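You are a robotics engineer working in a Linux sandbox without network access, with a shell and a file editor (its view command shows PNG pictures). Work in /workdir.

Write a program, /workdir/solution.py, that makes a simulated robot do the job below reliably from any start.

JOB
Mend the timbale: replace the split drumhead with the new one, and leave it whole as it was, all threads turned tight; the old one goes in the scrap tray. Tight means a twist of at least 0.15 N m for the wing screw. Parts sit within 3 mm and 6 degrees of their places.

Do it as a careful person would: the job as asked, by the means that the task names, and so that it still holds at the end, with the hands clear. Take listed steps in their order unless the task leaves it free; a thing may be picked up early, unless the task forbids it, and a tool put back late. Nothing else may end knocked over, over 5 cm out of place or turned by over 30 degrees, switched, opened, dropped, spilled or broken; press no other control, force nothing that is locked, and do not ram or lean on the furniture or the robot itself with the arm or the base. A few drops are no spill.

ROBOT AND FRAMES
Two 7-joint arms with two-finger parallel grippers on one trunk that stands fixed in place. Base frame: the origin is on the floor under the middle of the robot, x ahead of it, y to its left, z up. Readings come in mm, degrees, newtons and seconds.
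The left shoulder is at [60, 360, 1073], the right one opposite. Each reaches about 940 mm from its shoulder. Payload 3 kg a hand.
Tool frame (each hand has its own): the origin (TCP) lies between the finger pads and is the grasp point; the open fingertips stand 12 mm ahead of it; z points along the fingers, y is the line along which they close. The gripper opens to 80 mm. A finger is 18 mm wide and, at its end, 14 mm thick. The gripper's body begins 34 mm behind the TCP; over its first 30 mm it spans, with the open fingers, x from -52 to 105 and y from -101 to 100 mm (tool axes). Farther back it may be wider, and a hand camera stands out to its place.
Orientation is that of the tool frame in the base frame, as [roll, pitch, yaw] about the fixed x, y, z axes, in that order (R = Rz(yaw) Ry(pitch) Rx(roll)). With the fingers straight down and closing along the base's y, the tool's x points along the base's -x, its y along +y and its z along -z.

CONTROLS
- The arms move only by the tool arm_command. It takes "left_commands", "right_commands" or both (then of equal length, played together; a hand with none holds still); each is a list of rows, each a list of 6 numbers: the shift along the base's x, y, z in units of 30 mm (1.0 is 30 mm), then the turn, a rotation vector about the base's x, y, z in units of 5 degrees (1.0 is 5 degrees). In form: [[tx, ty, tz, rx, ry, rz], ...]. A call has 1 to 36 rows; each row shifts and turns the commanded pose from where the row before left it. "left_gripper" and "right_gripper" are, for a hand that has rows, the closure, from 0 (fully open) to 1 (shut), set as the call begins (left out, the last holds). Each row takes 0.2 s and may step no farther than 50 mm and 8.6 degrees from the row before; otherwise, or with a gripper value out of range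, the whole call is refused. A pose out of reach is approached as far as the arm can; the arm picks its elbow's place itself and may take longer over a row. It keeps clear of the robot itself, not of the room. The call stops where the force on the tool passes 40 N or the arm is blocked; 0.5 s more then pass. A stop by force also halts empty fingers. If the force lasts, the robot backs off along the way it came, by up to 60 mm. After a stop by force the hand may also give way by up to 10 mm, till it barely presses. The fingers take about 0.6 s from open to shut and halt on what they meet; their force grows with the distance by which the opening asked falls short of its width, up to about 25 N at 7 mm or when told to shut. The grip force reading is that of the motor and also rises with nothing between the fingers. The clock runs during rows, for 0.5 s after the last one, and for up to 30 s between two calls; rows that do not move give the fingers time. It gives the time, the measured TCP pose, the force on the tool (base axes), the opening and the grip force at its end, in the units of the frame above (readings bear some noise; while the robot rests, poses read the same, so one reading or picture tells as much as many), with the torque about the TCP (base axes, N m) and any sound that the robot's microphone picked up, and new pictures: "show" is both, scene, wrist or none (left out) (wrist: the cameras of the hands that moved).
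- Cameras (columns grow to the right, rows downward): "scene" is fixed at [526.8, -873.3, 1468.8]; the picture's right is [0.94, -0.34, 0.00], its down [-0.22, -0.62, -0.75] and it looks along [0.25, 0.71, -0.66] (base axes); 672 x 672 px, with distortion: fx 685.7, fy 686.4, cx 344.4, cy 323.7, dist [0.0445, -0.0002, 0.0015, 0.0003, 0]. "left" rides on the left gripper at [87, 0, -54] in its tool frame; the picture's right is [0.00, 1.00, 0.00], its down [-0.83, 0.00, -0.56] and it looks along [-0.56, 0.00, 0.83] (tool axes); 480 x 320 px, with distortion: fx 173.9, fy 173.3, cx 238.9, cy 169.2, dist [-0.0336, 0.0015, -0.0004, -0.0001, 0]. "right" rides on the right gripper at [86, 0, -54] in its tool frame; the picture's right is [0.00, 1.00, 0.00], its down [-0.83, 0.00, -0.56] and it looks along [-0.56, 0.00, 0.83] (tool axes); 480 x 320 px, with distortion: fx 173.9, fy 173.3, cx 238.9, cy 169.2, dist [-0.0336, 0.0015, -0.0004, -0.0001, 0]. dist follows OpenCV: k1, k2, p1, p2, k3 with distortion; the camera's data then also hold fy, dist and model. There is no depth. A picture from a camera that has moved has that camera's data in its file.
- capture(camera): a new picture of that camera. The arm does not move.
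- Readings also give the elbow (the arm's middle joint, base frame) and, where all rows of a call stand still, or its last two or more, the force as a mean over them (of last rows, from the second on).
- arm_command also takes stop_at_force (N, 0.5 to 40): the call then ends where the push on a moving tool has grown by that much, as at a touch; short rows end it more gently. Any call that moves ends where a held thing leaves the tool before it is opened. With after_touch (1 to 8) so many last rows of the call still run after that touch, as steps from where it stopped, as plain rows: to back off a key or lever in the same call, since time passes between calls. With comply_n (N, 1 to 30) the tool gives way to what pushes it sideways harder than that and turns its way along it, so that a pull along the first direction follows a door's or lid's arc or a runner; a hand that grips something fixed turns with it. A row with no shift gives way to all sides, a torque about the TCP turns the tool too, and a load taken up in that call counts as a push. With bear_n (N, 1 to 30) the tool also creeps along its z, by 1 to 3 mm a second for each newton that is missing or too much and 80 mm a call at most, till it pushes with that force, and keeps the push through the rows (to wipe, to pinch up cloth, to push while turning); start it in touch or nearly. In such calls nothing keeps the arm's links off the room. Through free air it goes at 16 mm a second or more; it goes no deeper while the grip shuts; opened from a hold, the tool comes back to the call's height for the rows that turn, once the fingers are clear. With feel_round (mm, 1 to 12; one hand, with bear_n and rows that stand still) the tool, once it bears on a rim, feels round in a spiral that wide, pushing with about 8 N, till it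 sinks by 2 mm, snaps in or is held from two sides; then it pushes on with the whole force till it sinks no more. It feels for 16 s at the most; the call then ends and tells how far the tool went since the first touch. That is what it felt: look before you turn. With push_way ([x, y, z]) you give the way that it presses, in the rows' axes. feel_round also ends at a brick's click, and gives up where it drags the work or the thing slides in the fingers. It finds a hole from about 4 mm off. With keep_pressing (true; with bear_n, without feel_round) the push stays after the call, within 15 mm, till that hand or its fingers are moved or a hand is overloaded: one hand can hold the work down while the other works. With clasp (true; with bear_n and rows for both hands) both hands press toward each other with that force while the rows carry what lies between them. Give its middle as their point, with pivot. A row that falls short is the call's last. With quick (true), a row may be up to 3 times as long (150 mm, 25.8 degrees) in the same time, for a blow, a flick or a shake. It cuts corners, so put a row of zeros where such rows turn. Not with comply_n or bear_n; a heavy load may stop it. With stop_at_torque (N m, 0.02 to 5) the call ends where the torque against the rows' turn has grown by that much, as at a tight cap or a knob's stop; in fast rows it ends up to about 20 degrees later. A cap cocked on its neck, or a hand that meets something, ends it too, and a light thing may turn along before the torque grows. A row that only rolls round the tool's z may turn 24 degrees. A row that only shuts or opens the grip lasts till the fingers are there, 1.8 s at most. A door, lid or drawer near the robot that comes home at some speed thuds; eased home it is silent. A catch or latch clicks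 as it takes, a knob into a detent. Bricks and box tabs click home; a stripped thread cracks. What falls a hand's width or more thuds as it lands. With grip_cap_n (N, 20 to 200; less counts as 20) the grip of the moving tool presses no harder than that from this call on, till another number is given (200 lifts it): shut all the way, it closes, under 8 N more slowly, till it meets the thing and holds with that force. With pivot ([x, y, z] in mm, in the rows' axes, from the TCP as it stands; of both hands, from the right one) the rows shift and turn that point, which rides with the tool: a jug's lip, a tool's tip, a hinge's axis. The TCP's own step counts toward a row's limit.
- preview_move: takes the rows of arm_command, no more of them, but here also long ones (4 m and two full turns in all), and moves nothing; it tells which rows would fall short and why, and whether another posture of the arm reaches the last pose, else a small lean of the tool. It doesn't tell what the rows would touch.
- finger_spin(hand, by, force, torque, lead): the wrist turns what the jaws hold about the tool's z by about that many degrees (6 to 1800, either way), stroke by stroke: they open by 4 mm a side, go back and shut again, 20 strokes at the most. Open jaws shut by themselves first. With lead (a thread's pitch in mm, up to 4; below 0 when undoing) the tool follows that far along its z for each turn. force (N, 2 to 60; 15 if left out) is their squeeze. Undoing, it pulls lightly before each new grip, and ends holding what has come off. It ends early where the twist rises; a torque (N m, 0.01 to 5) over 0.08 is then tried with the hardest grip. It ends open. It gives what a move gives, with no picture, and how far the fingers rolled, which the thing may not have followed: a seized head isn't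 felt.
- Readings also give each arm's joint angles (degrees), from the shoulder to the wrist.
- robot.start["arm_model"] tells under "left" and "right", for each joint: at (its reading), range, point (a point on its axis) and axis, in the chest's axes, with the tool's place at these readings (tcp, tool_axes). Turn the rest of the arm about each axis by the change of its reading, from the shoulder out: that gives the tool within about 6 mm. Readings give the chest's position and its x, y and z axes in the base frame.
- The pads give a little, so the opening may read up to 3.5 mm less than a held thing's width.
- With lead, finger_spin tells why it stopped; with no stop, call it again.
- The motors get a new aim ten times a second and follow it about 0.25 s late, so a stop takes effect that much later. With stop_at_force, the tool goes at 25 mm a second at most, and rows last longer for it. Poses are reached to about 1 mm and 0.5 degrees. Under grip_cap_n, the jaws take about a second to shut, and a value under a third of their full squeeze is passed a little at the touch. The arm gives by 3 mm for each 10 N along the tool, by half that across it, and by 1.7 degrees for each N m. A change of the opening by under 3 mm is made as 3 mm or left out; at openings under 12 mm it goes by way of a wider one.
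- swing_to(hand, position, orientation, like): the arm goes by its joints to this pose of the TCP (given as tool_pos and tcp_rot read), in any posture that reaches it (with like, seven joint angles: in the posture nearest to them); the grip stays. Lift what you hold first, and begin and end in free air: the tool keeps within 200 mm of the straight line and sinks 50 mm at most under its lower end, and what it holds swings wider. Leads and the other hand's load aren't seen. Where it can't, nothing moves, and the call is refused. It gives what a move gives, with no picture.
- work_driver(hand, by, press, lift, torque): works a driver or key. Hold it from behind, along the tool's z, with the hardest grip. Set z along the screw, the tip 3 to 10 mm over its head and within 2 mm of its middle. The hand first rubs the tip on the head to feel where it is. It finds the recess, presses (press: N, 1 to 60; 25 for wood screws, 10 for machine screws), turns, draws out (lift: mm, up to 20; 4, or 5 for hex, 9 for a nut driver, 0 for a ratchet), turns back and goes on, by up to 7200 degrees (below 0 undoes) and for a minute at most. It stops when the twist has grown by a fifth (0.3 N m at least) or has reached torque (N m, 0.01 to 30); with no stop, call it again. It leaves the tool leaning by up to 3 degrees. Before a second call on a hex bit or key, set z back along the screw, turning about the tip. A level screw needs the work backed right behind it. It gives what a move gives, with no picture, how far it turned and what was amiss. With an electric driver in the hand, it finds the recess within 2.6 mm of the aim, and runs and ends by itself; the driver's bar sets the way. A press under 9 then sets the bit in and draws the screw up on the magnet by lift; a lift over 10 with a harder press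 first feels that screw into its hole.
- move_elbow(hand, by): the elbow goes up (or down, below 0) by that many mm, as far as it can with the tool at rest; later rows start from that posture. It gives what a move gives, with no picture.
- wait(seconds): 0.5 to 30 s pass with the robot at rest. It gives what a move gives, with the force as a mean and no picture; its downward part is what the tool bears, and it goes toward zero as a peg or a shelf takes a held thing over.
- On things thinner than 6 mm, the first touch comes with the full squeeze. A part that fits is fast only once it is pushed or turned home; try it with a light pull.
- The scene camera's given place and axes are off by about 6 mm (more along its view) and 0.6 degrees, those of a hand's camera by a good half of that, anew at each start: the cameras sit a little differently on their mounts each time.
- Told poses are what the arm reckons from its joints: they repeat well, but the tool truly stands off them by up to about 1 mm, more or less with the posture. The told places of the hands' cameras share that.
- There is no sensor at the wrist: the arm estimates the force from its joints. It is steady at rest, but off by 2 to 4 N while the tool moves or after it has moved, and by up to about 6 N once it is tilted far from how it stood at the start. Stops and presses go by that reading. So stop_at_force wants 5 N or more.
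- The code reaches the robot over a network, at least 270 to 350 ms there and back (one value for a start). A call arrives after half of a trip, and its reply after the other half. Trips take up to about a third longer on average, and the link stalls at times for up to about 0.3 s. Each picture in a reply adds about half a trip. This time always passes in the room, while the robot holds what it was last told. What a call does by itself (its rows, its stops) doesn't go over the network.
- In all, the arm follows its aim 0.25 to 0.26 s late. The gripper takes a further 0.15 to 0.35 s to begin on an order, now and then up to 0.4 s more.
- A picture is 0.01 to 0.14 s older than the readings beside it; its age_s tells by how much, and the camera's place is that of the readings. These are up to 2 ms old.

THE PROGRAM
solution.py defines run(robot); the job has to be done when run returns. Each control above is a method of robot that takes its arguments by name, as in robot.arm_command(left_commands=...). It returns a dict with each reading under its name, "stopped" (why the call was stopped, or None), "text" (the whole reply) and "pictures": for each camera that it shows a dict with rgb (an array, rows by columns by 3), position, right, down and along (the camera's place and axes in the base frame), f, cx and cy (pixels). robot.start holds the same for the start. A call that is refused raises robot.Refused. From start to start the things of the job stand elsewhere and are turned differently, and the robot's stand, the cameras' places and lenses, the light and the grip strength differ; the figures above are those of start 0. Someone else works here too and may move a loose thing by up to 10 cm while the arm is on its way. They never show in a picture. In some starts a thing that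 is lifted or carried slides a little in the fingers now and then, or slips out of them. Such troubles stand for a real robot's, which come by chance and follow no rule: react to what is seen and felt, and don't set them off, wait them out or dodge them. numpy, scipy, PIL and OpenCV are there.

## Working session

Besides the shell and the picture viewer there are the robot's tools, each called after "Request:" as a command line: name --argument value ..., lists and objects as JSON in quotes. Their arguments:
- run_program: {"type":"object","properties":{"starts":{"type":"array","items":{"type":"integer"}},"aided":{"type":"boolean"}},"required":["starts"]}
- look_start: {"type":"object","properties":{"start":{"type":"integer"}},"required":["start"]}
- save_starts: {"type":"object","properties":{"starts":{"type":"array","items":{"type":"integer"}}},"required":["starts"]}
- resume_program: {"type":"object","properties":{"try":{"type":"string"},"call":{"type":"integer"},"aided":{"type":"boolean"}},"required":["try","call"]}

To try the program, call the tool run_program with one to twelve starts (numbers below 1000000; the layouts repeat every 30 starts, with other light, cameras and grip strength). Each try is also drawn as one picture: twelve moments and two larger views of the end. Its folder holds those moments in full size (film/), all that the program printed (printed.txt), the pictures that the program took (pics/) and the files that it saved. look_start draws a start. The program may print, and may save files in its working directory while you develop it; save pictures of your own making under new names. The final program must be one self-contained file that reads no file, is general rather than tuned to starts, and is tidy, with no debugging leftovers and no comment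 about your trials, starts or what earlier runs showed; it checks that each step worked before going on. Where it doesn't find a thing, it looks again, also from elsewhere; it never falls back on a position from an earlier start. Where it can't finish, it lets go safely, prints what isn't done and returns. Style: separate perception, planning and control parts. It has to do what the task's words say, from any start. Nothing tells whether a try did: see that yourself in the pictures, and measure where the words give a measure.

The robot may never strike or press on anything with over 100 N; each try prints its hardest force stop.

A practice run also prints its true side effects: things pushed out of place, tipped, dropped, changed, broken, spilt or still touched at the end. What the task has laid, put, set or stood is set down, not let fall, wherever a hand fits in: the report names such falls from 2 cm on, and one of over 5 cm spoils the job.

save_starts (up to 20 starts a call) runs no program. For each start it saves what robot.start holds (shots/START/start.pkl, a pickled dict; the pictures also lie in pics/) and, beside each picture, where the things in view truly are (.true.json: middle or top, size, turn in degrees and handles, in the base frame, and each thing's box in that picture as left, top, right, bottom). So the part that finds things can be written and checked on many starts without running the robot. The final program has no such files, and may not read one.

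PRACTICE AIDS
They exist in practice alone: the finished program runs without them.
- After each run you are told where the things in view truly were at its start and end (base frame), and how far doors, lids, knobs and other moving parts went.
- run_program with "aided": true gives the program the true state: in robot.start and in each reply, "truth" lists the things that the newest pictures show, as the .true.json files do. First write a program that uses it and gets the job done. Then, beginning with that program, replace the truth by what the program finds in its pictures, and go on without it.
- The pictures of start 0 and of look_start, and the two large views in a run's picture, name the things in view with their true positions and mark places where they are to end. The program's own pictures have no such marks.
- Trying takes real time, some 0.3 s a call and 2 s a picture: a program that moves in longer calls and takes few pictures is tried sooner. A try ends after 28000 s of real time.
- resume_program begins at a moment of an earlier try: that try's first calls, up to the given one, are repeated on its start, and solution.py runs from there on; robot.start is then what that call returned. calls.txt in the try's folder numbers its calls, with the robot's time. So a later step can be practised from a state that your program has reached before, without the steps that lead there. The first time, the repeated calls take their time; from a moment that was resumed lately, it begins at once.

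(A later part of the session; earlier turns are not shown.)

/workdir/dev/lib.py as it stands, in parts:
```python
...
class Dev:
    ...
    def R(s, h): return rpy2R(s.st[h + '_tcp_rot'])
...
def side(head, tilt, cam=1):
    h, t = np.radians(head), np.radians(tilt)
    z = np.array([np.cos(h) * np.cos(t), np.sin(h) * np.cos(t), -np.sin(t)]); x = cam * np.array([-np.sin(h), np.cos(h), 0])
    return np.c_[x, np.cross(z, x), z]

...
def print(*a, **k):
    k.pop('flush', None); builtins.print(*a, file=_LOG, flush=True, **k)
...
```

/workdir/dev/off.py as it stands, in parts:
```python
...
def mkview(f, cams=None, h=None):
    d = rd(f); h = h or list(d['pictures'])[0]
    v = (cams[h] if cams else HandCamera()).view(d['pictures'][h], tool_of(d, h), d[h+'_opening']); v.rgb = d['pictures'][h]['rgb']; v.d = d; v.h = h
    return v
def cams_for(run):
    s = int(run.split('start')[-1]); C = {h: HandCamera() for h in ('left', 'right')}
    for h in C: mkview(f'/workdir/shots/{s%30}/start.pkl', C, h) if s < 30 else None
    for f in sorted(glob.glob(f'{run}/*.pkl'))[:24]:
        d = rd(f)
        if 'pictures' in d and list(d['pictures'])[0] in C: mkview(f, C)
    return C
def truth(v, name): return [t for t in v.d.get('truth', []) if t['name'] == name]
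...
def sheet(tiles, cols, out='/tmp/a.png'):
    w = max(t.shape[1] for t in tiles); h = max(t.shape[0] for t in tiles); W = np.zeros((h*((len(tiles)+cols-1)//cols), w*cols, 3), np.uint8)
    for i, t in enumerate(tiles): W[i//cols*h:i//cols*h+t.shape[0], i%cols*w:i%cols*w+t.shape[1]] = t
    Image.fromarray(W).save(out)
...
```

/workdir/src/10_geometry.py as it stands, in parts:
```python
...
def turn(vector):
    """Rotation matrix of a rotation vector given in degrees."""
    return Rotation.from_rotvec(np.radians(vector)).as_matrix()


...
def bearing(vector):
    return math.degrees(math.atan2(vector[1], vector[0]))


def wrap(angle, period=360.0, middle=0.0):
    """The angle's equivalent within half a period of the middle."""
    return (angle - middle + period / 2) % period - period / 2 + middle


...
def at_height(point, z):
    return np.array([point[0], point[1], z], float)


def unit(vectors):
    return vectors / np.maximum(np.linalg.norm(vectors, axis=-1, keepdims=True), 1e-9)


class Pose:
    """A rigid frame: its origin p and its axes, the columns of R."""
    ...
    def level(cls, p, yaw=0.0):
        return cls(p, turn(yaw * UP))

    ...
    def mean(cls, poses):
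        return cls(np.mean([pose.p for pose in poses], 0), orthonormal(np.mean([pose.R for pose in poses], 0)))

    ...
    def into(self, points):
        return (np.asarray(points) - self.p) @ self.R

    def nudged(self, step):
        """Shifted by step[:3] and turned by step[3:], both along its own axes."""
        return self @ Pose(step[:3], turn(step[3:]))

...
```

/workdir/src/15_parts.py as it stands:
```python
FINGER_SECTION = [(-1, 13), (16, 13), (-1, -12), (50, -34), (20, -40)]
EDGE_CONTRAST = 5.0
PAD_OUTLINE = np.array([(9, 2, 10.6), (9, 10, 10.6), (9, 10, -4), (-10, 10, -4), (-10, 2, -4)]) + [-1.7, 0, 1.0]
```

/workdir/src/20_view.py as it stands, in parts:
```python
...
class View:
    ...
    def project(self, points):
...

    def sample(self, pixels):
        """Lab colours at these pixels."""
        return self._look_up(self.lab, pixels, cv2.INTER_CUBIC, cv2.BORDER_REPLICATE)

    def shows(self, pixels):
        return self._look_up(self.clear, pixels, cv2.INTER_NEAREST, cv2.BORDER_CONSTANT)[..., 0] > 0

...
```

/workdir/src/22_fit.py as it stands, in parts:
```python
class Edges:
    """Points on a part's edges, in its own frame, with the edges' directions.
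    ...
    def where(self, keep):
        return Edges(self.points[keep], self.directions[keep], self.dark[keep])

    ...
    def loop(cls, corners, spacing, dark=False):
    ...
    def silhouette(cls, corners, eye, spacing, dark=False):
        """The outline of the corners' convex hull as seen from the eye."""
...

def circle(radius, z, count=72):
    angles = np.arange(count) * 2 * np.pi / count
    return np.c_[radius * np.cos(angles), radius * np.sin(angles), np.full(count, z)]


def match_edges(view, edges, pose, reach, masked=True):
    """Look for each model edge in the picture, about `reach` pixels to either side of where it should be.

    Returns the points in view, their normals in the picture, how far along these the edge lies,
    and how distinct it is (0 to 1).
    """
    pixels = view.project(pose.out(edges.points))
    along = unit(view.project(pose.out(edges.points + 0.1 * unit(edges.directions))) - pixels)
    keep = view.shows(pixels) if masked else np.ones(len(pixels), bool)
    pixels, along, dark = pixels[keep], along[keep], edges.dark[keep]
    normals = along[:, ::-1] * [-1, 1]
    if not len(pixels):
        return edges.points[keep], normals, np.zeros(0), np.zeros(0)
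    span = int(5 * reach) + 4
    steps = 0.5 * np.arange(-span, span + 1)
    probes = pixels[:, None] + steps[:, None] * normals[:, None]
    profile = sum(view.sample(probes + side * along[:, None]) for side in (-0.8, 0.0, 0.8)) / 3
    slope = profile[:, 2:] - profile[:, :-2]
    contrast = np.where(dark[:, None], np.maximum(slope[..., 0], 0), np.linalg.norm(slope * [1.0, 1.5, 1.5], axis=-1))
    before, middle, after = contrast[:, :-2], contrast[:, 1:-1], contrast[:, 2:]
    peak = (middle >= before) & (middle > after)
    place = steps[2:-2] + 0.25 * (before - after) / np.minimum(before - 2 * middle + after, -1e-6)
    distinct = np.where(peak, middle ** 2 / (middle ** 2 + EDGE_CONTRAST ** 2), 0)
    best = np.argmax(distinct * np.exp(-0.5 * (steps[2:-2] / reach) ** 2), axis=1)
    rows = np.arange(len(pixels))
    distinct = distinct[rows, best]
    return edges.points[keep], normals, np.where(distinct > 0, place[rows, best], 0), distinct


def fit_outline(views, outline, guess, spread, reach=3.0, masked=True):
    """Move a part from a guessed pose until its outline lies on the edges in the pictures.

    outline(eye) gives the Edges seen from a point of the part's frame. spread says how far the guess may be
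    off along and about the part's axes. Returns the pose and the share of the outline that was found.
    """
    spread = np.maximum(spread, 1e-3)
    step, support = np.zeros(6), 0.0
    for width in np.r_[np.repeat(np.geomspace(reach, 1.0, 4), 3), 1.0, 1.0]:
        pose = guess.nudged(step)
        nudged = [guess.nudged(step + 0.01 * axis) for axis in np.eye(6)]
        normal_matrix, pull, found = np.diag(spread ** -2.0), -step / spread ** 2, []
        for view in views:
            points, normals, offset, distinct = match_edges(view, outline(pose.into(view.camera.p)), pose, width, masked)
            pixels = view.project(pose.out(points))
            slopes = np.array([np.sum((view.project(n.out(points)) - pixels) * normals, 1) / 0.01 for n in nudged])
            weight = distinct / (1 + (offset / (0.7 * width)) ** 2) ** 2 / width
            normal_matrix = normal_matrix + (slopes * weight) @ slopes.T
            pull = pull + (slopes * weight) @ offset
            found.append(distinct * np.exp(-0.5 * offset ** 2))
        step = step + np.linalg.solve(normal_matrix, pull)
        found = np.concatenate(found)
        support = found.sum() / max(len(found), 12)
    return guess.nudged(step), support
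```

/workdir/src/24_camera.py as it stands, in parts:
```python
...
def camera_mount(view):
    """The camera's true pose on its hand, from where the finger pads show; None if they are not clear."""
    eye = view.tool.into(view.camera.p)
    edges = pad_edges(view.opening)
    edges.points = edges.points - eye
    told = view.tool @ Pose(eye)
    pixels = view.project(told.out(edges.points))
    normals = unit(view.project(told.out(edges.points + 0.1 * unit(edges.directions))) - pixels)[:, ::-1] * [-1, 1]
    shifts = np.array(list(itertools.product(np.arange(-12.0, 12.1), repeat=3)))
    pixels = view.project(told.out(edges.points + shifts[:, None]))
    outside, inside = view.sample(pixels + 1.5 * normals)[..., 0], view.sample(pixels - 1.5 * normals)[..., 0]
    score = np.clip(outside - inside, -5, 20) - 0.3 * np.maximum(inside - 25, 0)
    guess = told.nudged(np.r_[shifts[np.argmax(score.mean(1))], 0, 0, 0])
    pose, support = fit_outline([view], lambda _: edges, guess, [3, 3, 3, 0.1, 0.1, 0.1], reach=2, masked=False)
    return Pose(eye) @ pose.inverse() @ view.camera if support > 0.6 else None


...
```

View /tmp/a.png

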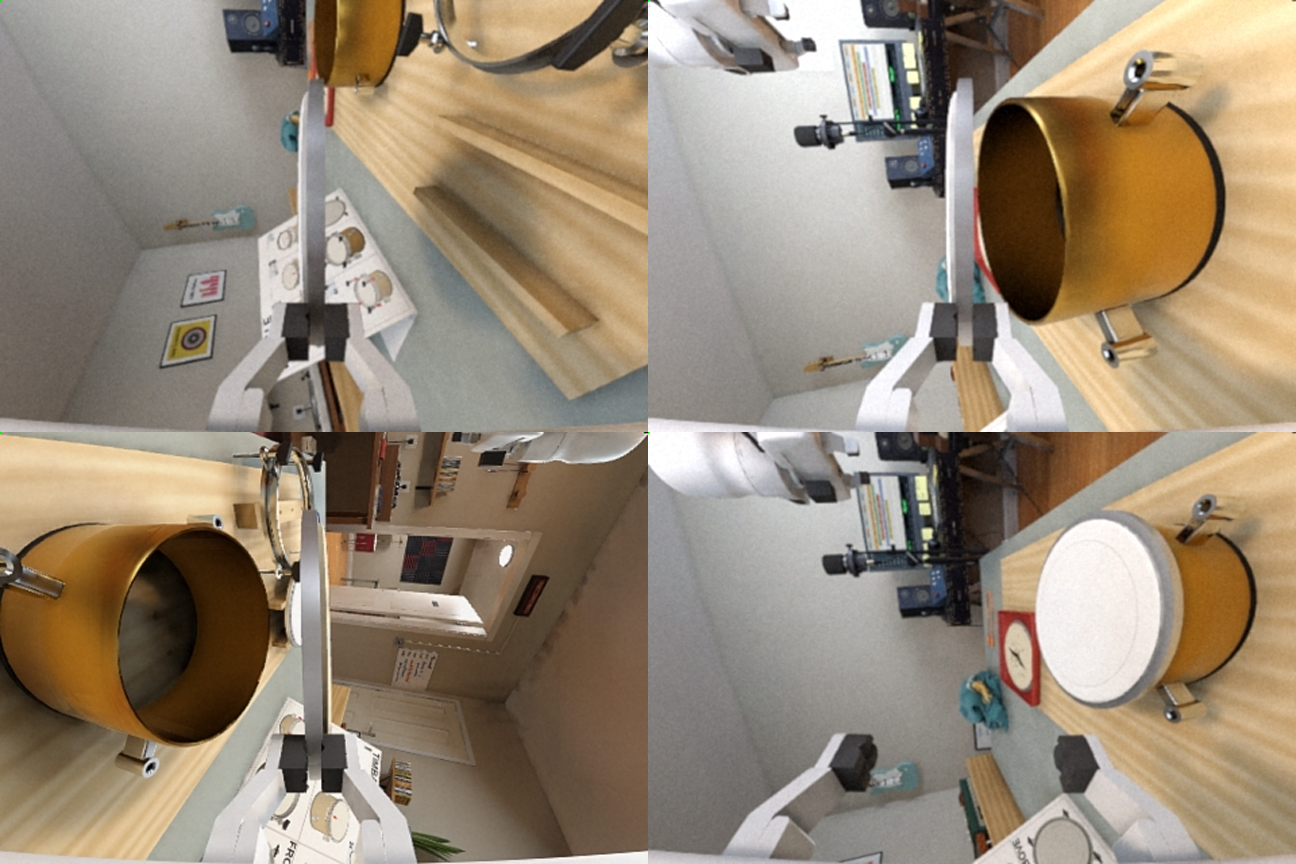

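```bash
cd /workdir; rm src/15_parts.py; cat > src/05_parts.py <<'EOF'

# The parts. A head's or hoop's frame lies in the middle of its foot, the shell's in the middle of its rim,
# a wing's in the middle of its top edge, and the tray's and rack's in the middle of their tops.
HEAD_RADIUS, RING_HEIGHT = 84.0, 7.0
FILM_RADIUS, FILM_HEIGHT = 77.3, 10.7
HOOP_PROFILE = [(87.2, 0.0), (87.6, 6.0), (84.2, 20.0)]     # radius, height
HOOP_WALL, HOOP_BORE, HOOP_HEIGHT = 81.0, 80.5, 21.0
HOOP_FLAT = 9.0                                             # a flat of the wall lies this far round from mid-side
EAR_RADIUS, EAR_HEIGHT = 8.2, 7.5
SHELL_RADIUS, SHELL_HEIGHT = 76.2, 90.0
LUG_RADIUS, LUG_MOUTH, LUG_DEPTH = 6.6, 3.7, 36.0
HEAD_DEPTH, HOOP_DEPTH = 9.0, 7.0                           # how far their feet sit under the shell's rim
SCREW_BEARINGS = (45.0, 135.0, 225.0, 315.0)
SCREW_PLACES = 70.0 * np.array([(1, 1, 0), (-1, 1, 0), (-1, -1, 0), (1, -1, 0)])
WING_OVER_HOOP, THREAD_PITCH, THREAD_LENGTH = 40.0, 0.8, 5.0
WING_CORNERS = np.array([(end * x, face * 2.9, z) for end in (-1, 1) for face in (-1, 1)
                         for x, z in ((14.8, 0.0), (14.8, -10.5), (7.0, -13.5))])
TRAY_WIDTH, TRAY_HEIGHT, TRAY_DEPTH = 200.0, 22.0, 18.0
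RACK_HEIGHT, RACK_HOLES = 30.0, np.array([-75.0, -25.0, 25.0, 75.0])

# The gripper, in the tool's frame, with y counted from a pad's face.
FINGERTIP, WIDE_OPEN = 12.0, 80.0
FINGER_SECTION = [(-1, 13), (16, 13), (-1, -12), (50, -34), (20, -40)]
PAD_OUTLINE = np.array([(7.3, 2, 11.6), (7.3, 10, 11.6), (7.3, 10, -3), (-11.7, 10, -3), (-11.7, 2, -3)])

EOF
python3 - <<'EOF'
s=open('src/22_fit.py').read()
a=s.index('def match_edges')
s=s[:a]+'''def edge_normals(view, edges, pose):
    """The edge points' pixels, and the unit normals there, pointing away from the darker side."""
    pixels = view.project(pose.out(edges.points))
    along = unit(view.project(pose.out(edges.points + 0.1 * unit(edges.directions))) - pixels)
    return pixels, along[:, ::-1] * [-1, 1]


def contrast_of(step, dark):
    """The strength of steps in Lab colour; across a dark edge only a rise in lightness counts."""
    return np.where(dark, np.maximum(step[..., 0], 0), np.linalg.norm(step * [1.0, 1.5, 1.5], axis=-1))


def distinctness(contrast):
    return contrast ** 2 / (contrast ** 2 + 5.0 ** 2)


def match_edges(view, edges, pose, reach, masked):
    """Look for each model edge in the picture, about `reach` pixels to either side of where it should be.

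    Returns the points in view, their normals in the picture, how far along these the edge lies,
    and how distinct it is (0 to 1).
    """
    pixels, normals = edge_normals(view, edges, pose)
    if masked:
        keep = view.shows(pixels)
        edges, pixels, normals = edges.where(keep), pixels[keep], normals[keep]
    if not len(pixels):
        return edges.points, normals, np.zeros(0), np.zeros(0)
    span = int(5 * reach) + 4
    steps = 0.5 * np.arange(-span, span + 1)
    probes = pixels[:, None] + steps[:, None] * normals[:, None]
    along = normals[:, None, ::-1] * [1, -1]
    profile = sum(view.sample(probes + side * along) for side in (-0.8, 0.0, 0.8)) / 3
    contrast = contrast_of(profile[:, 2:] - profile[:, :-2], edges.dark[:, None])
    before, middle, after = contrast[:, :-2], contrast[:, 1:-1], contrast[:, 2:]
    place = steps[2:-2] + 0.25 * (before - after) / np.minimum(before - 2 * middle + after, -1e-6)
    distinct = np.where((middle >= before) & (middle > after), distinctness(middle), 0)
    best = np.arange(len(pixels)), np.argmax(distinct * np.exp(-0.5 * (steps[2:-2] / reach) ** 2), axis=1)
    return edges.points, normals, np.where(distinct[best] > 0, place[best], 0), distinct[best]


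'''+s[s.index('def fit_outline'):]
s+='''
def span(reach, step):
    return np.arange(-(reach // step), reach // step + 1) * step


def trial_points(points, xs, ys, zs, yaws):
    """Every combination of these shifts and turns as a step for Pose.nudged, and the points moved by each."""
    steps = np.array(list(itertools.product(xs, ys, zs, [0], [0], yaws)), float)
    return steps, np.einsum("kij,nj->kni", turn(steps[:, 3:]), points) + steps[:, None, :3]


def search_outline(views, outline, guess, xs, ys, zs=(0,), yaws=(0,)):
    """The best of these shifts and turns of a guessed pose, as a start for fit_outline."""
    score = 0.0
    for view in views:
        edges = outline(guess.into(view.camera.p))
        normals = edge_normals(view, edges, guess)[1]
        steps, points = trial_points(edges.points, xs, ys, zs, yaws)
        pixels = view.project(guess.out(points))
        contrast = contrast_of(view.sample(pixels + normals) - view.sample(pixels - normals), edges.dark)
        score = score + np.where(view.shows(pixels), distinctness(contrast / 3), 0.2).sum(1)
    return guess.nudged(steps[np.argmax(score)])

'''
s=s.replace("    span = int(5 * reach) + 4\n    steps = 0.5 * np.arange(-span, span + 1)\n","    steps = span(2.5 * reach + 2, 0.5)\n")
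s=s.replace('''def circle(radius, z, count=72):''','''def circle(radius, z, count=72):
    """Corners of a level circle, anticlockwise from above."""''')
open('src/22_fit.py','w').write(s)
s=open('src/24_camera.py').read()
a=s.index('    pixels = view.project(told.out(edges.points))'); b=s.index('    outside, inside')
s=s[:a]+'''    normals = edge_normals(view, edges, told)[1]
    steps, points = trial_points(edges.points, span(12, 1), span(8, 1), span(12, 1), [0])
    pixels = view.project(told.out(points))
'''+s[b:]
s=s.replace("told.nudged(np.r_[shifts[np.argmax(score.mean(1))], 0, 0, 0])","told.nudged(steps[np.argmax(score.mean(1))])")
open('src/24_camera.py','w').write(s)
s=open('src/20_view.py').read()
s=s.replace('''    def sample(self''','''    def top_view(self, level, middle, reach, step):
        """The picture redrawn on a level plane: the plane's points, their colours, and which of them show."""
        offsets = np.stack(np.meshgrid(span(reach[0], step), span(reach[1], step), [0.0], indexing="ij"), -1)
        points = at_height(middle, level) + offsets[:, :, 0]
        pixels = self.project(points)
        return points, self.sample(pixels), self.shows(pixels)

    def darkness(self, points):
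        """How black each point looks (0 to 1); a hidden point counts as half."""
        pixels = self.project(points)
        bright = np.percentile(self.lab[..., 0], 75)
        return np.where(self.shows(pixels), np.clip(3.0 - 5.0 * self.sample(pixels)[..., 0] / bright, 0, 1), 0.5)

    def sample(self''')
open('src/20_view.py','w').write(s)
EOF
cat > src/26_find.py <<'EOF'

def head_outline(eye):
    corners = np.vstack([circle(HEAD_RADIUS, 0), circle(HEAD_RADIUS, RING_HEIGHT), circle(FILM_RADIUS, FILM_HEIGHT)])
    return Edges.silhouette(corners, eye, 4.0) + Edges.loop(circle(FILM_RADIUS, FILM_HEIGHT), 6.0)


def hoop_outline(eye):
    corners = np.vstack([circle(radius, z) for radius, z in HOOP_PROFILE])
    return Edges.silhouette(corners, eye, 4.0) + Edges.loop(circle(HOOP_BORE, HOOP_HEIGHT), 6.0)


def outer_arcs(radius, z, share):
    """The outward parts of four small circles round the screws' places."""
    arcs = []
    for place in SCREW_PLACES:
        edges = Edges.loop(circle(radius, z, 24) + place, 1.5)
        arcs.append(edges.where((edges.points - place) @ unit(place) > radius * math.cos(math.pi * share)))
    return sum(arcs[1:], arcs[0])


def ear_outline(_):
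    return outer_arcs(EAR_RADIUS, EAR_HEIGHT, 0.6)


def lug_outline(eye):
    """The lugs' tops, as far as a head on the shell would not hide them."""
    edges = outer_arcs(LUG_RADIUS, -LUG_DEPTH, 0.75) + outer_arcs(LUG_MOUTH, -LUG_DEPTH, 1.0)
    passing = edges.points + (eye - edges.points) * (LUG_DEPTH - 2) / (eye[2] + LUG_DEPTH)
    return edges.where(np.hypot(passing[:, 0], passing[:, 1]) > HEAD_RADIUS + 1)


def rim_outline(_):
    return Edges.loop(circle(SHELL_RADIUS, -0.5), 4.0)


def wing_outline(eye):
    return Edges.silhouette(WING_CORNERS, eye, 1.2, dark=True)


def find_discs(view, level):
    """Rough poses of level round things of a head's size, best first; `level` is any height near theirs."""
    step = 2.5
    points, lab, shown = view.top_view(level, view.tool.p + 80 * view.tool.R[:, 0], (480, 480), step)
    lab = cv2.GaussianBlur(lab * np.float32([1.0, 1.5, 1.5]), (0, 0), 0.8)
    slope = np.gradient(lab, axis=0) + 1j * np.gradient(lab, axis=1)
    doubled = np.sum(slope ** 2, axis=-1) * ndimage.binary_erosion(shown)
    doubled = doubled / (np.abs(doubled) + 9.0)
    offsets = span(130, step)[:, None] + 1j * span(130, step)
    radii = np.arange(60.0, 125.0, step)
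    votes = []
    for radius in radii:
        ring = np.exp(-0.5 * ((np.abs(offsets) - radius) / step) ** 2)
        votes.append(signal.fftconvolve(doubled, ring * np.exp(-2j * np.angle(offsets)) / ring.sum(), "same").real)
    best, size = np.max(votes, 0), radii[np.argmax(votes, 0)]
    peaks = np.argwhere((best == ndimage.maximum_filter(best, 21)) & (best > 0.15))
    peaks = sorted(map(tuple, peaks), key=lambda peak: -best[peak])[:5]
    return [Pose(view.camera.p + (points[peak] - view.camera.p) * 81.0 / size[peak]) for peak in peaks]


def fit_round(views, outline, guess, slack, tilt):
    """Fit a round part that lies within `slack` of a guess; returns its pose and the share of it found."""
    step = max(1.5, slack / 7)
    start = search_outline(views, outline, guess, span(slack, step), span(slack, step), span(slack, 2 * step))
    return fit_outline(views, outline, start, [4, 4, 4, tilt, tilt, 0])


def is_split(views, head):
    """Whether a head's film shows a black tear."""
    film = head.out(np.vstack([circle(radius, FILM_HEIGHT, 4 * radius) for radius in range(4, 50, 3)]))
    return np.median([np.mean(view.darkness(film) > 0.75) for view in views]) > 0.01


def locate_head(views, guess, slack=8.0):
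    pose, support = fit_round(views, head_outline, guess, slack, tilt=3.0)
    return pose if support > 0.42 else None


def locate_hoop(views, guess, slack=8.0):
    """The hoop's pose; it is turned by the least that brings the screws' places onto the wings."""
    pose, support = fit_round(views, hoop_outline, guess, slack, tilt=2.0)
    wings = np.vstack([SCREW_PLACES + (WING_OVER_HOOP + rise) * UP for rise in (-7, -3, 1)])
    steps, points = trial_points(wings, [0], [0], [0], np.arange(-45, 45))
    dark = ndimage.gaussian_filter1d(np.mean([view.darkness(pose.out(points)) for view in views], (0, 2)), 3, mode="wrap")
    if support < 0.4 or np.ptp(dark) < 0.2:
        return None
    pose = search_outline(views, ear_outline, pose.nudged(steps[np.argmax(dark)]), [0], [0], [0], span(4, 0.5))
    return fit_outline(views, lambda eye: hoop_outline(eye) + ear_outline(eye), pose, [2, 2, 2, 2, 2, 2], 1.5)[0]


def locate_wing(views, guess, slack=6.0):
    """A wing's pose, its x along the wing, from views on different sides of it."""
    inside = np.array([(x, y, z) for x in (-13, -8, 0, 8, 13) for y in (-1.8, 1.8) for z in (-1.5, -9)])
    steps, points = trial_points(inside, span(slack, 1.5), span(slack, 1.5), span(9, 3), np.arange(0, 180, 10))
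    dark = np.mean([view.darkness(Pose(guess).out(points)) for view in views], (0, 2))
    start = Pose(guess).nudged(steps[np.argmax(dark - 0.002 * np.linalg.norm(steps[:, :3], axis=1))])
    pose, support = fit_outline(views, wing_outline, start, [3, 3, 3, 1.5, 1.5, 10])
    return pose if support > 0.4 else None


def locate_lugs(views, guess):
    """The shell's pose from its lugs, with or without a head on it."""
    start = search_outline(views, lug_outline, guess, span(5, 1), span(5, 1), [0], span(10, 0.5))
    pose, support = fit_outline(views, lug_outline, start, [2, 2, 0.5, 0, 0, 2], reach=1.5)
    return pose if support > 0.35 else None


def locate_bare_shell(views, guess, slack=12.0):
    pose, support = fit_round(views, rim_outline, guess, slack, tilt=0.0)
    return locate_lugs(views, pose) if support > 0.4 else None


def find_hoop(views, level):
    for view in views:
        for disc in find_discs(view, level):
            hoop = locate_hoop([view], disc + -12 * UP, 14.0)
            if hoop is not None:
                return hoop
    return None


def find_head(views, level, split):
    for view in views:
        for disc in find_discs(view, level):
            head = locate_head([view], disc + -8 * UP, 14.0)
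            if head is not None and is_split([view], head) == split:
                return head
    return None


def find_tray(views, board):
    """The red square tray that stands on the board."""
    for view in views:
        points, lab, shown = view.top_view(board + TRAY_HEIGHT, view.tool.p, (480, 480), 2.0)
        red = ndimage.binary_opening(shown & (lab[..., 1] > 22) & (lab[..., 1] > 0.95 * lab[..., 2]), iterations=2)
        labels, count = ndimage.label(red)
        for label in range(1, count + 1):
            middle, sides, yaw = cv2.minAreaRect(points[labels == label][:, :2].astype(np.float32))
            if np.all(np.abs(np.array(sides) - TRAY_WIDTH - 5) < 22):
                guess = Pose.level(at_height(middle, board + TRAY_HEIGHT), wrap(yaw, 90))
                return fit_outline([view], tray_outline, guess, [6, 6, 0, 0, 0, 3], reach=5)[0]
    return None


def tray_outline(eye):
    corners = [(x * TRAY_WIDTH / 2, y * TRAY_WIDTH / 2, z) for x in (-1, 1) for y in (-1, 1) for z in (0, -TRAY_HEIGHT)]
    return Edges.silhouette(np.array(corners), eye, 6.0)


def find_rack(views, board):
    """The rack, by its row of four holes; its x points across it, away from the robot."""
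    for view in views:
        points, lab, shown = view.top_view(board + RACK_HEIGHT, view.tool.p, (300, 300), 1.0)
        light = lab[..., 0]
        surround = ndimage.grey_closing(light, size=(1, 11))
        surround = np.minimum(surround, ndimage.grey_closing(light, size=(11, 1)))
        hole = cv2.GaussianBlur((surround - light) / (surround + 20) * shown, (0, 0), 1.5)
        peaks = np.argwhere((hole == ndimage.maximum_filter(hole, 9)) & (hole > 0.08))
        spots = np.array([points[tuple(peak)] for peak in sorted(peaks, key=lambda peak: -hole[tuple(peak)])[:150]])
        rows = []
        for first, last in itertools.combinations(spots, 2):
            if abs(gap(first, last) - np.ptp(RACK_HOLES)) < 5:
                middle, along = (first + last) / 2, unit(last - first)
                inner = middle + np.outer(RACK_HOLES[1:3], along)
                miss = np.linalg.norm(spots[:, None] - inner, axis=-1).min(0).max()
                between = view.sample(view.project(middle + np.outer([-60, -50, -40, -10, 0, 10, 40, 50, 60], along)))
                if miss < 2.5 and between.std(0).max() < 8 and between[:, 2].mean() > 8:
                    rows.append((miss, Pose.level(middle, wrap(bearing(along) + 90, 180))))
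        if rows:
            return min(rows, key=lambda row: row[0])[1]
    return None

EOF
cat > dev/p10.py <<'EOF'
exec(open('dev/off.py').read())
def e(p,t,yaw=False): return 'NONE' if p is None else f"{np.round(p.p-t,1)} t{p.tilt:.1f}"+(f" y{p.yaw:.1f}" if yaw else '')
for s in (1,2,4,5,6,7,8,9,10,11,12,13):
    r=f'runs/009_start{s}'; C=cams_for(r); L={h:mkview(f'{r}/look_{h}.pkl',C) for h in C}; y0=truth(L['left'],'drum hoop')[0]['centre'][1]; t0=time.time()
    print(s,y0,'hoop',[e(find_hoop([L[h]],820),[710,y0,832],1) for h in L],'new',e(find_head([L['left']],820,False),[825,y0+320,779]),'tray',e(find_tray([L['right']],749),[820,y0-325,771],1),e(find_tray([mkview(f'{r}/tray.pkl',C)],749),[820,y0-325,771],1),'rack',e(find_rack([L['left']],749),[645,y0+285,779],1),e(find_rack([mkview(f'{r}/rack.pkl',C)],749),[645,y0+285,779],1),round(time.time()-t0,1))
EOF
python3 dev/p10.py
```

```text
1 -80.0 hoop ['[ 22.4 -36.6 -40.1] t1.1 y26.6', '[ 17.8  16.3 -37.7] t0.7 y3.4'] new [-4.3 -2.  -0.6] t1.5 tray [ 2.4 -2.1 -0. ] t0.0 y-0.0 [ 0.9 -2.5 -0. ] t0.0 y0.1 rack [-2.3 -2.1  0. ] t0.0 y0.4 NONE 2.7
2 -130.0 hoop ['[-5.8  8.3  5.7] t0.3 y-1.1', '[ 17.9   9.8 -35.1] t0.4 y2.8'] new [-2.4  0.8  1.1] t0.7 tray [ 2.5 -2.4 -0. ] t0.0 y-0.2 [ 2.  -0.9 -0. ] t0.0 y-0.1 rack [0.3 0.2 0. ] t0.0 y0.0 [0.1 0.2 0. ] t0.0 y0.0 2.8
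4 -80.0 hoop ['[-2.8 -0.3 -1.4] t0.9 y-0.4', '[ 19.7  14.3 -35.8] t2.2 y-1.7'] new [-3.8 -1.7 -1.1] t1.2 tray [ 1.5 -1.9 -0. ] t0.0 y-0.5 [ 1.  -1.6 -0. ] t0.0 y-0.3 rack [-2.7 -1.1  0. ] t0.0 y0.0 NONE 2.0
5 20.0 hoop ['[ 22.7 -20.1 -37.3] t0.7 y-32.8', '[ 20.1  23.  -34.6] t1.0 y0.9'] new [ 1.1  2.  -2.4] t1.0 tray [ 2.6 -1.4 -0. ] t0.0 y-0.2 [ 1.8 -1.  -0. ] t0.0 y-0.2 rack [0.4 0.6 0. ] t0.0 y0.4 NONE 1.9
6 -30.0 hoop ['[ 0.  -1.4 -2.6] t1.3 y-0.1', '[ 18.7  18.8 -35.5] t0.5 y1.1'] new [-2.6 -1.3 -1. ] t0.9 tray [ 2.1 -0.8 -0. ] t0.0 y0.3 [ 1.1 -1.8 -0. ] t0.0 y0.1 rack [-1.4 -0.7  0. ] t0.0 y0.0 [0.1 0.1 0. ] t0.0 y0.0 2.3
7 -30.0 hoop ['[ 26.4 -31.9 -40.5] t1.8 y32.1', '[ 20.   19.7 -40.7] t0.1 y1.6'] new [-0.1 -0.2 -2.8] t0.9 tray [ 1.3 -4.2 -0. ] t0.0 y-0.0 [ 0.5 -3.9 -0. ] t0.0 y-0.1 rack [-1.6 -1.9  0. ] t0.0 y0.4 NONE 2.0
8 -30.0 hoop ['[ 18.4 -29.7 -38.5] t1.2 y35.2', '[-1.7 -4.5 -1.9] t0.5 y-0.1'] new [-2.  -3.6 -2. ] t1.0 tray [ 1.2 -4.5 -0. ] t0.0 y0.1 [ 1.1 -4.4 -0. ] t0.0 y-0.2 rack [-2.  -2.3  0. ] t0.0 y-0.4 NONE 1.9
9 70.0 hoop ['[ 16.4 -17.6 -40.9] t1.0 y-3.9', '[ 20.8  29.1 -37.8] t1.6 y31.3'] new [-1.2  1.  -3.5] t1.1 tray [ 1.3 -3.  -0. ] t0.0 y-0.0 [ 0.6 -2.2 -0. ] t0.0 y-0.0 rack [-2.7  0.1  0. ] t0.0 y-0.4 [-0.8  0.2  0. ] t0.0 y0.0 1.8
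10 -30.0 hoop ['[ 20.1 -26.3 -35.3] t1.3 y29.7', '[ 22.1  20.1 -36.1] t0.4 y28.7'] new [-3.8 -2.6  2.2] t0.9 tray [ 5.1 -1.  -0. ] t0.0 y0.2 [ 3.2 -1.  -0. ] t0.0 y0.0 rack [ 0.2 -1.5  0. ] t0.0 y-0.4 [ 0.4 -0.1  0. ] t0.0 y-0.4 2.0
11 -80.0 hoop ['NONE', '[ 18.8  18.9 -38.3] t0.9 y-30.4'] new [-5.8  0.6  4.1] t0.5 tray [-0.5 -0.9 -0. ] t0.0 y-0.2 [ 0.5  1.9 -0. ] t0.0 y-0.1 rack NONE [ 0.3 -0.4  0. ] t0.0 y0.4 2.2
12 -30.0 hoop ['[-1.3 -0.3 -2.3] t1.4 y-0.4', '[ 19.5  20.8 -35.6] t0.5 y-2.0'] new [-3.5 -0.1 -0.6] t1.3 tray [ 3.   0.4 -0. ] t0.0 y-0.1 [ 1.8 -0.1 -0. ] t0.0 y0.0 rack [-2.1  0.3  0. ] t0.0 y0.0 [-0.5  1.3  0. ] t0.0 y0.0 1.9
13 -30.0 hoop ['[-0.7 -2.4 -1.4] t1.4 y-0.6', '[ 2.2 -4.   2. ] t0.6 y-0.4'] new [-3.  -2.2 -0.8] t1.0 tray [ 2.8 -4.  -0. ] t0.0 y-0.5 [ 2.  -2.1 -0. ] t0.0 y-0.5 rack NONE NONE 1.9
```

```bash
cd /workdir; python3 - <<'EOF'
s=open('src/26_find.py').read()
a=s.index('def locate_hoop'); b=s.index('def locate_wing')
s=s[:a]+'''def turn_to_wings(views, hoop):
    """The hoop turned by the least that brings the screws' places onto the wings, and how black these show."""
    wings = np.vstack([SCREW_PLACES + (WING_OVER_HOOP + rise) * UP for rise in (-7, -3, 1)])
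    steps, points = trial_points(wings, [0], [0], [0], np.arange(-45, 45))
    dark = np.mean([view.darkness(hoop.out(points)) for view in views], (0, 2))
    dark = ndimage.gaussian_filter1d(dark, 3, mode="wrap")
    return hoop.nudged(steps[np.argmax(dark)]), np.ptp(dark)


def locate_hoop(views, guess, slack=8.0):
    pose, support = fit_round(views, hoop_outline, guess, slack, tilt=2.0)
    pose, wings = turn_to_wings(views, pose)
    if support < 0.4 or wings < 0.2:
        return None
    pose = search_outline(views, ear_outline, pose, [0], [0], [0], span(4, 0.5))
    return fit_outline(views, lambda eye: hoop_outline(eye) + ear_outline(eye), pose, [2, 2, 2, 2, 2, 2], 1.5)[0]


'''+s[b:]
a=s.index('def find_hoop'); b=s.index('def find_head')
s=s[:a]+'''def find_hoop(views, level):
    """The hoop, anywhere in the views: a disc of its size with four black wings round it."""
    rated = []
    for view in views:
        for disc, scale in itertools.product(find_discs(view, level), np.arange(0.84, 1.1, 0.04)):
            guess = Pose(view.camera.p + (disc.p - view.camera.p) * scale - 12 * UP)
            guess = search_outline([view], hoop_outline, guess, span(12, 3), span(12, 3))
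            pose, support = fit_outline([view], hoop_outline, guess, [4, 4, 4, 0, 0, 0], reach=1.5)
            rated.append((support + turn_to_wings([view], pose)[1], view, pose))
    if not rated:
        return None
    _, view, pose = max(rated, key=lambda entry: entry[0])
    return locate_hoop([view], pose, 3.0)


'''+s[b:]
open('src/26_find.py','w').write(s)
EOF
cat > dev/p11.py <<'EOF'
exec(open('dev/off.py').read())
T=[]
for s,n in ((1,'rack'),(13,'rack'),(13,'look_left'),(11,'look_left')):
    r=f'runs/009_start{s}'; C=cams_for(r); view=mkview(f'{r}/{n}.pkl',C); y0=truth(view,'new drumhead')[0]['centre'][1]-320
    points, lab, shown = view.top_view(779, [660,y0+285], (60, 150), 1.0)
    light = lab[..., 0]
    surround = ndimage.grey_closing(light, size=(1, 11)); surround = np.minimum(surround, ndimage.grey_closing(light, size=(11, 1)))
    hole = cv2.GaussianBlur((surround - light) / (surround + 20) * shown, (0, 0), 1.5)
    T+= [cv2.resize((cv2.cvtColor(lab,cv2.COLOR_Lab2RGB)*255).astype(np.uint8),None,fx=2,fy=2), cv2.resize(np.dstack([np.clip(hole*800,0,255).astype(np.uint8)]*3),None,fx=2,fy=2)]
    print(s,n,[round(float(hole[42:48,150+int(k)-3:150+int(k)+4].max()),2) for k in RACK_HOLES], view.sample(view.project(np.array([645,y0+285,779])+np.outer([-60,-40,0,40,60],[0,1,0]))).std(0))
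sheet(T,2)
EOF
python3 dev/p11.py
```

```text
1 rack [0.44, 0.43, 0.43, 0.45] [9.84 0.31 0.33]
13 rack [0.48, 0.5, 0.45, 0.45] [9.92 0.66 1.95]
13 look_left [0.36, 0.38, 0.17, 0.38] [9.   0.8  1.54]
11 look_left [0.07, 0.06, 0.13, 0.04] [1.57 0.86 1.37]
```

View /tmp/a.png

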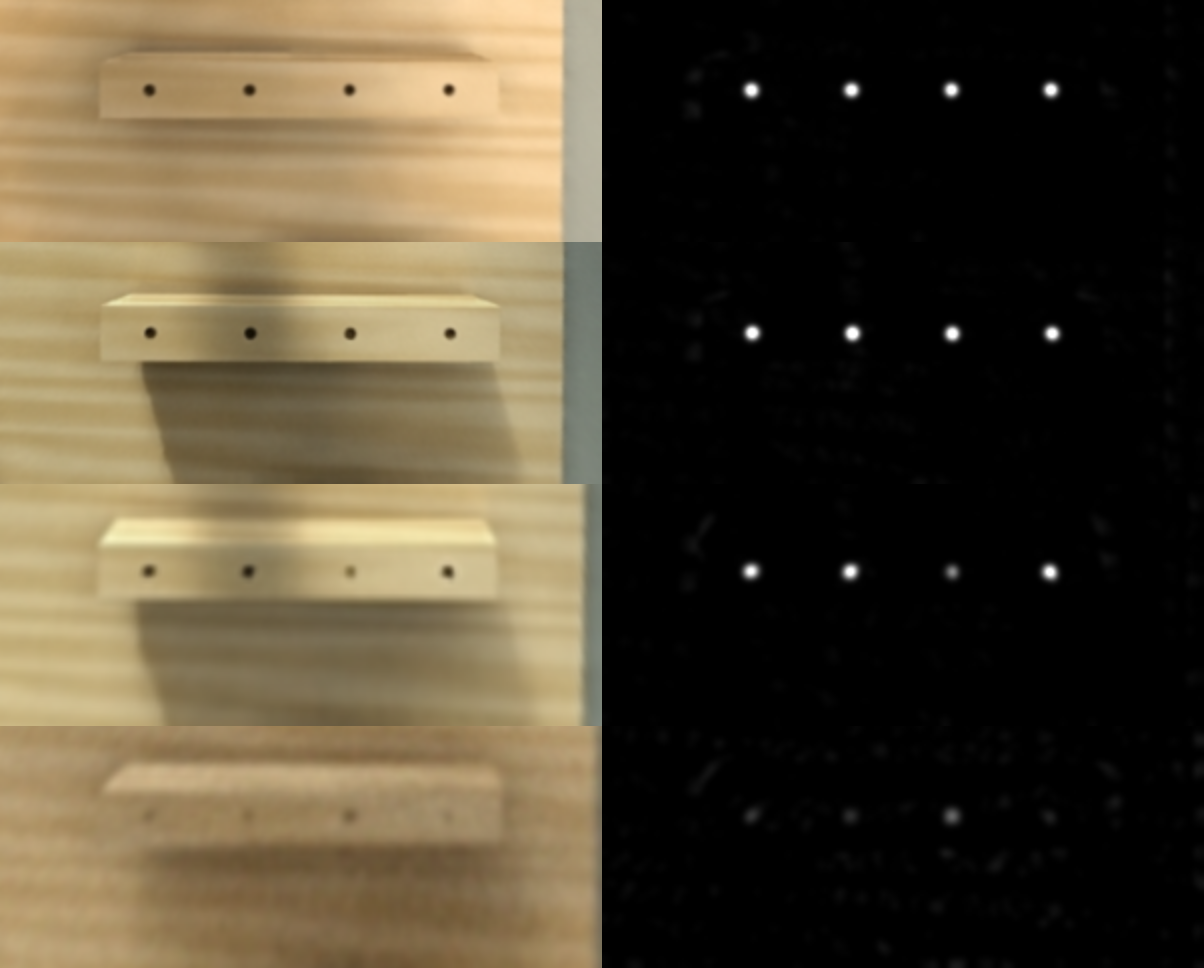

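```bash
cd /workdir; sed -i 's/if miss < 2.5 and between.std(0).max() < 8 and between\[:, 2\].mean() > 8:/if miss < 2.5 and between[:, 1:].std(0).max() < 5 and between[:, 2].mean() > 8:/' src/26_find.py
sed -i 's/    corners = \[(x \* TRAY_WIDTH \/ 2, y \* TRAY_WIDTH \/ 2, z) for x in (-1, 1) for y in (-1, 1) for z in (0, -TRAY_HEIGHT)\]/    corners = [(x * half, y * half, z) for x in (-1, 1) for y in (-1, 1)\n               for half, z in ((TRAY_WIDTH \/ 2, 0), (TRAY_WIDTH \/ 2 - 6, -TRAY_HEIGHT))]/' src/26_find.py
cat > dev/p10.py <<'EOF'
exec(open('dev/off.py').read())
def e(p,t,yaw=False): return 'NONE' if p is None else f"{np.round(p.p-t,1)} t{p.tilt:.1f}"+(f" y{p.yaw:.1f}" if yaw else '')
SUP=[]; _f=fit_outline
def fit_outline(*a,**k):
    r=_f(*a,**k); SUP.append(round(r[1],2)); return r
for s in (1,2,4,5,6,7,8,9,10,11,12,13):
    r=f'runs/009_start{s}'; C=cams_for(r); L={h:mkview(f'{r}/look_{h}.pkl',C) for h in C}; y0=truth(L['left'],'drum hoop')[0]['centre'][1]; t0=time.time()
    print(s,y0,'hoop',[e(find_hoop([L[h]],820),[710,y0,832],1) for h in L],'tray',e(find_tray([mkview(f'{r}/tray.pkl',C)],749),[820,y0-325,771],1),'rack',e(find_rack([mkview(f'{r}/rack.pkl',C)],749),[645,y0+285,779],1),round(time.time()-t0,1))
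    for h in C:
        V=[mkview(f'{r}/drum_{h}{k}.pkl',C) for k in range(3)]; SUP.clear(); t0=time.time()
        H=locate_hoop(V,Pose([714,y0-5,835])); W=[locate_wing(V,p+[713,y0-2,875]) for p in SCREW_PLACES]
        print('   ',h[0],e(H,[710,y0,832],1),'|',[('NONE' if w is None else f"{np.round(w.p-p-[710,y0,872],1)} {wrap(w.yaw-90,180):.0f}") for w,p in zip(W,SCREW_PLACES)],np.array(SUP),round(time.time()-t0,1))
EOF
python3 dev/p10.py | tr -d "'"
```

```text
1 -80.0 hoop [[-2.  -0.9  0.8] t1.2 y-0.4, [  5.2   2.  -12.9] t1.4 y2.1] tray [-3.2 -2.5  0. ] t0.0 y0.2 rack [-0.3 -0.9  0. ] t0.0 y0.0 3.4
    l [-0.3 -0.5 -0.4] t0.3 y0.0 | [[ 0.7  0.2 -2.7] -2, [ 0.2 -0.7 -2. ] -1, [ 0.3  0.2 -2.1] -1, [-0.3 -0.6 -1.5] 3] [0.67 0.66 0.8  0.69 0.66 0.7 ] 0.9
    r [-0.1 -0.4  0.4] t0.2 y0.2 | [[-0.7  0.4 -0.8] -1, [ 0.1 -1.7 -1. ] 1, [ 0.3 -0.3 -0.8] 1, [-0.2 -1.2 -1.2] -0] [0.63 0.63 0.73 0.62 0.71 0.74] 0.9
2 -130.0 hoop [[ 1.2 -1.1 -1.5] t1.4 y-0.4, [  6.9   4.8 -20.7] t3.9 y1.2] tray [-2.1 -0.7 -0. ] t0.0 y-0.1 rack [0.1 0.2 0. ] t0.0 y0.0 3.3
    l [0.1 0.2 0.1] t0.2 y0.1 | [[ 0.   0.7 -1.8] -0, [ 0.4 -0.1 -2.1] -1, [ 0.6  0.2 -1.5] -0, [ 0.1 -0.1 -1.5] 3] [0.7  0.69 0.83 0.79 0.72 0.8 ] 0.9
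    r [-0.  -0.1  0. ] t0.3 y-0.0 | [[-0.2  0.1 -1.3] -0, [ 0.2  0.1 -1.6] -1, [ 0.3  0.  -2. ] 2, [-0.2 -1.  -1.6] 1] [0.68 0.67 0.77 0.65 0.81 0.79] 0.8
4 -80.0 hoop [[-3.2  0.3 -0.9] t0.8 y-0.4, [  6.9   5.  -19.3] t4.1 y1.0] tray [-2.8 -1.5  0. ] t0.0 y-0.4 rack [-1.6 -0.5  0. ] t0.0 y-0.4 3.4
    l [-1.2 -0.3 -0.8] t0.1 y-0.2 | [[-1.  -0.3 -2.6] -1, [-0.6 -0.2 -2. ] -1, [-0.8  0.5 -2.9] -0, [-1.5 -1.  -2.3] 2] [0.65 0.65 0.82 0.72 0.67 0.76] 0.8
    r [-0.3 -0.2  0. ] t0.3 y-0.2 | [[-0.2 -0.4 -1.2] -1, [ 0.2  0.  -0.9] -0, [-0.3  0.3 -2.1] 2, [-0.6 -1.5 -1.9] 1] [0.69 0.69 0.8  0.69 0.79 0.81] 0.8
5 20.0 hoop [[ 0.8  1.3 -0.1] t0.9 y-0.4, [  9.7  10.4 -20.9] t3.6 y2.7] tray [-2.5 -1.   0. ] t0.0 y-0.2 rack [0.9 0.8 0. ] t0.0 y0.4 3.2
    l [0.5 0.8 1. ] t0.2 y0.2 | [[-1.6  0.7  0.7] 1, [ 0.6  0.3 -0.1] -1, [ 0.9  2.1 -0. ] -0, [-0.4  1.4 -0. ] 3] [0.69 0.68 0.77 0.76 0.73 0.74] 0.7
    r [-0.5  0.7 -0. ] t0.0 y-0.1 | [[-1.3  0.6 -0.9] 3, [-0.3  0.9 -1. ] -2, [-0.5  2.8 -4. ] 2, [-0.2 -0.6 -1.9] 1] [0.67 0.66 0.71 0.67 0.7  0.7 ] 0.8
6 -30.0 hoop [[-0.1 -1.2 -2.4] t1.3 y-0.1, [  5.8   9.8 -19.1] t4.6 y1.2] tray [-2.8 -1.7  0. ] t0.0 y0.1 rack [0.1 0.1 0. ] t0.0 y0.0 3.1
    l [-0.  -0.2 -0.7] t0.2 y-0.1 | [[ 0.8  0.4 -3.1] -3, [ 0.6 -1.5 -3.7] -2, [ 0.6 -0.  -2.4] 1, [-0.2 -0.3 -2.4] 1] [0.66 0.65 0.67 0.71 0.68 0.71] 0.7
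    r [-0.1 -0.7  0.6] t0.1 y0.0 | [[-1.8 -1.   0.1] 0, [ 0.2 -2.2 -1.5] 1, [ 0.2  0.  -1. ] 1, [-2.1 -0.2  0.4] 0] [0.62 0.62 0.72 0.62 0.71 0.71] 0.7
7 -30.0 hoop [[ 2.1 -2.7  1.3] t3.2 y-0.2, [ 4.7  1.  -7.6] t2.1 y-0.1] tray [-3.4 -3.8 -0. ] t0.0 y-0.1 rack [ 0.4 -1.   0. ] t0.0 y0.4 2.9
    l [-0.3 -0.6  0.4] t0.2 y0.3 | [[ 0.4  1.2 -2.5] -1, [-0.  -2.1 -3. ] -1, [-0.  -0.2 -0.1] 0, [-0.2 -1.  -0.9] 0] [0.56 0.56 0.74 0.6  0.62 0.7 ] 0.7
    r [-0.3 -1.2 -0.1] t0.1 y-0.0 | [[-0.1 -0.7 -2. ] -3, [ 0.4 -2.  -2.9] 1, [-0.  -0.7 -1.9] 2, [-0.4 -2.3 -1.7] 1] [0.62 0.62 0.72 0.63 0.75 0.73] 0.7
8 -30.0 hoop [[-1.7 -2.6 -0. ] t2.4 y-2.5, [-1.6 -4.5 -2. ] t0.5 y-0.0] tray [-3.5 -4.3 -0. ] t0.0 y-0.1 rack [-0.4 -0.3  0. ] t0.0 y-0.4 2.9
    l [-0.4 -1.  -0.4] t0.4 y-0.4 | [[ 1.6 -0.2 -3.2] -4, [ 0.6 -1.1 -2.4] -1, [-0.6  0.  -1.1] -1, [-0.3 -2.2 -2.1] 3] [0.61 0.6  0.77 0.6  0.64 0.74] 0.7
    r [ 0.2 -0.9 -1.1] t0.4 y0.0 | [[ 1.3 -0.3 -3.1] -1, [ 1.  -1.2 -3.1] 0, [ 0.5 -0.8 -2.2] 2, [ 2.  -1.6 -2.7] -0] [0.63 0.62 0.71 0.68 0.77 0.65] 0.7
9 70.0 hoop [[-2.6  0.  -3.8] t0.9 y-0.2, [-1.3 -1.9  0.1] t1.0 y0.3] tray [-3.  -2.2 -0. ] t0.0 y-0.0 rack [-0.8  0.2  0. ] t0.0 y0.0 3.1
    l [-1.2 -0.  -0.6] t0.3 y-0.2 | [[-0.7  0.5 -2.4] -1, [-0.4  0.2 -1.6] -4, [-0.7  1.1 -3.8] -1, [-2.4 -1.4 -1.8] 0] [0.54 0.55 0.69 0.62 0.57 0.63] 0.8
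    r [-0.3  0.1 -0.3] t0.2 y-0.0 | [[-0.4  0.2 -1.8] -0, [-0.1 -0.3 -0.5] -2, [ 0.1  1.1 -2.4] 1, [ 0.1 -1.1 -2.2] 2] [0.65 0.64 0.71 0.66 0.73 0.7 ] 0.7
10 -30.0 hoop [[-2.2  0.5  1.5] t0.5 y-0.4, [  7.3   8.  -17.7] t4.5 y-0.9] tray [-1.2 -1.  -0. ] t0.0 y0.0 rack [ 0.4 -0.1  0. ] t0.0 y-0.4 3.3
    l [ 0.5 -0.4  0.3] t0.3 y-0.2 | [[ 2.  -0.1 -2. ] -1, [ 1.6 -1.8 -3.6] -1, [ 0.9  0.3 -2.9] 0, [ 0.6 -1.4 -1.6] 2] [0.64 0.63 0.67 0.6  0.55 0.68] 0.8
    r [0.7 0.8 1. ] t0.5 y0.0 | [[-0.8  0.8  0.7] -0, [ 1.2 -1.8 -2.7] 1, [ 0.5  1.  -0.8] 0, [-2.3  0.4  1.6] -2] [0.57 0.57 0.65 0.49 0.59 0.6 ] 0.8
11 -80.0 hoop [[-6.6  7.2  6.3] t0.6 y-1.1, [  8.    9.3 -24.5] t3.1 y0.8] tray [-3.5  1.9  0. ] t0.0 y-0.1 rack [ 0.3 -0.4  0. ] t0.0 y0.4 5.5
    l [ 0.2 -0.4  0.7] t0.7 y0.1 | [[ 0.3  0.4 -1. ] -1, [ 0.7 -2.4 -3.3] 0, [ 1.   0.5 -3. ] -0, [-0.2 -0.2 -0.7] 3] [0.56 0.57 0.62 0.54 0.53 0.62] 1.2
    r [-0.7  0.4  0.3] t0.4 y-0.0 | [[-2.2 -0.1 -0.1] 0, [-0.  -1.3 -1.1] 3, [-0.5  1.2 -1. ] 2, [-2.  -0.2 -0.7] 1] [0.59 0.58 0.64 0.54 0.65 0.65] 1.2
12 -30.0 hoop [[-1.5 -0.1 -2.2] t1.3 y-0.4, [  5.2   6.1 -12. ] t2.0 y-2.6] tray [-2.3 -0.1  0. ] t0.0 y-0.0 rack [-0.5  1.3  0. ] t0.0 y0.0 3.3
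    l [-0.1  1.3 -0.1] t0.1 y-0.1 | [[-0.2  1.6 -1.7] 0, [ 0.3  1.4 -1.8] -1, [ 0.2  2.2 -1.2] -1, [-0.7  1.  -1.5] 2] [0.61 0.61 0.78 0.66 0.64 0.72] 0.8
    r [-0.3  1.2 -0.2] t0.2 y0.1 | [[-0.6  1.8 -1.3] -0, [-0.1  0.5 -2. ] 1, [ 0.1  2.3 -3.3] 1, [-0.2 -0.2 -2. ] 0] [0.6  0.61 0.68 0.58 0.67 0.71] 0.9
13 -30.0 hoop [[-1.1 -1.7 -0.8] t1.3 y-0.6, [ 13.5   6.7 -19.2] t0.8 y-0.2] tray [-1.8 -2.1 -0. ] t0.0 y-0.4 rack [ 0.1 -0.8  0. ] t0.0 y0.0 3.5
    l [ 0.1 -0.5 -0. ] t0.3 y-0.2 | [[ 1.3 -0.5 -2.2] -2, [ 0.9 -0.3 -1.6] -1, [ 0.4 -0.2 -1.4] 0, [ 0.1 -1.  -1.6] 2] [0.75 0.72 0.79 0.8  0.75 0.72] 0.8
    r [ 0.9 -1.1  1. ] t0.3 y-0.6 | [[ 1.  -1.7 -0. ] -0, [ 1.9 -2.  -1.7] -0, [ 0.5 -0.1 -1. ] 1, [-1.1 -1.7  0.5] -0] [0.67 0.66 0.71 0.61 0.79 0.72] 0.8
```

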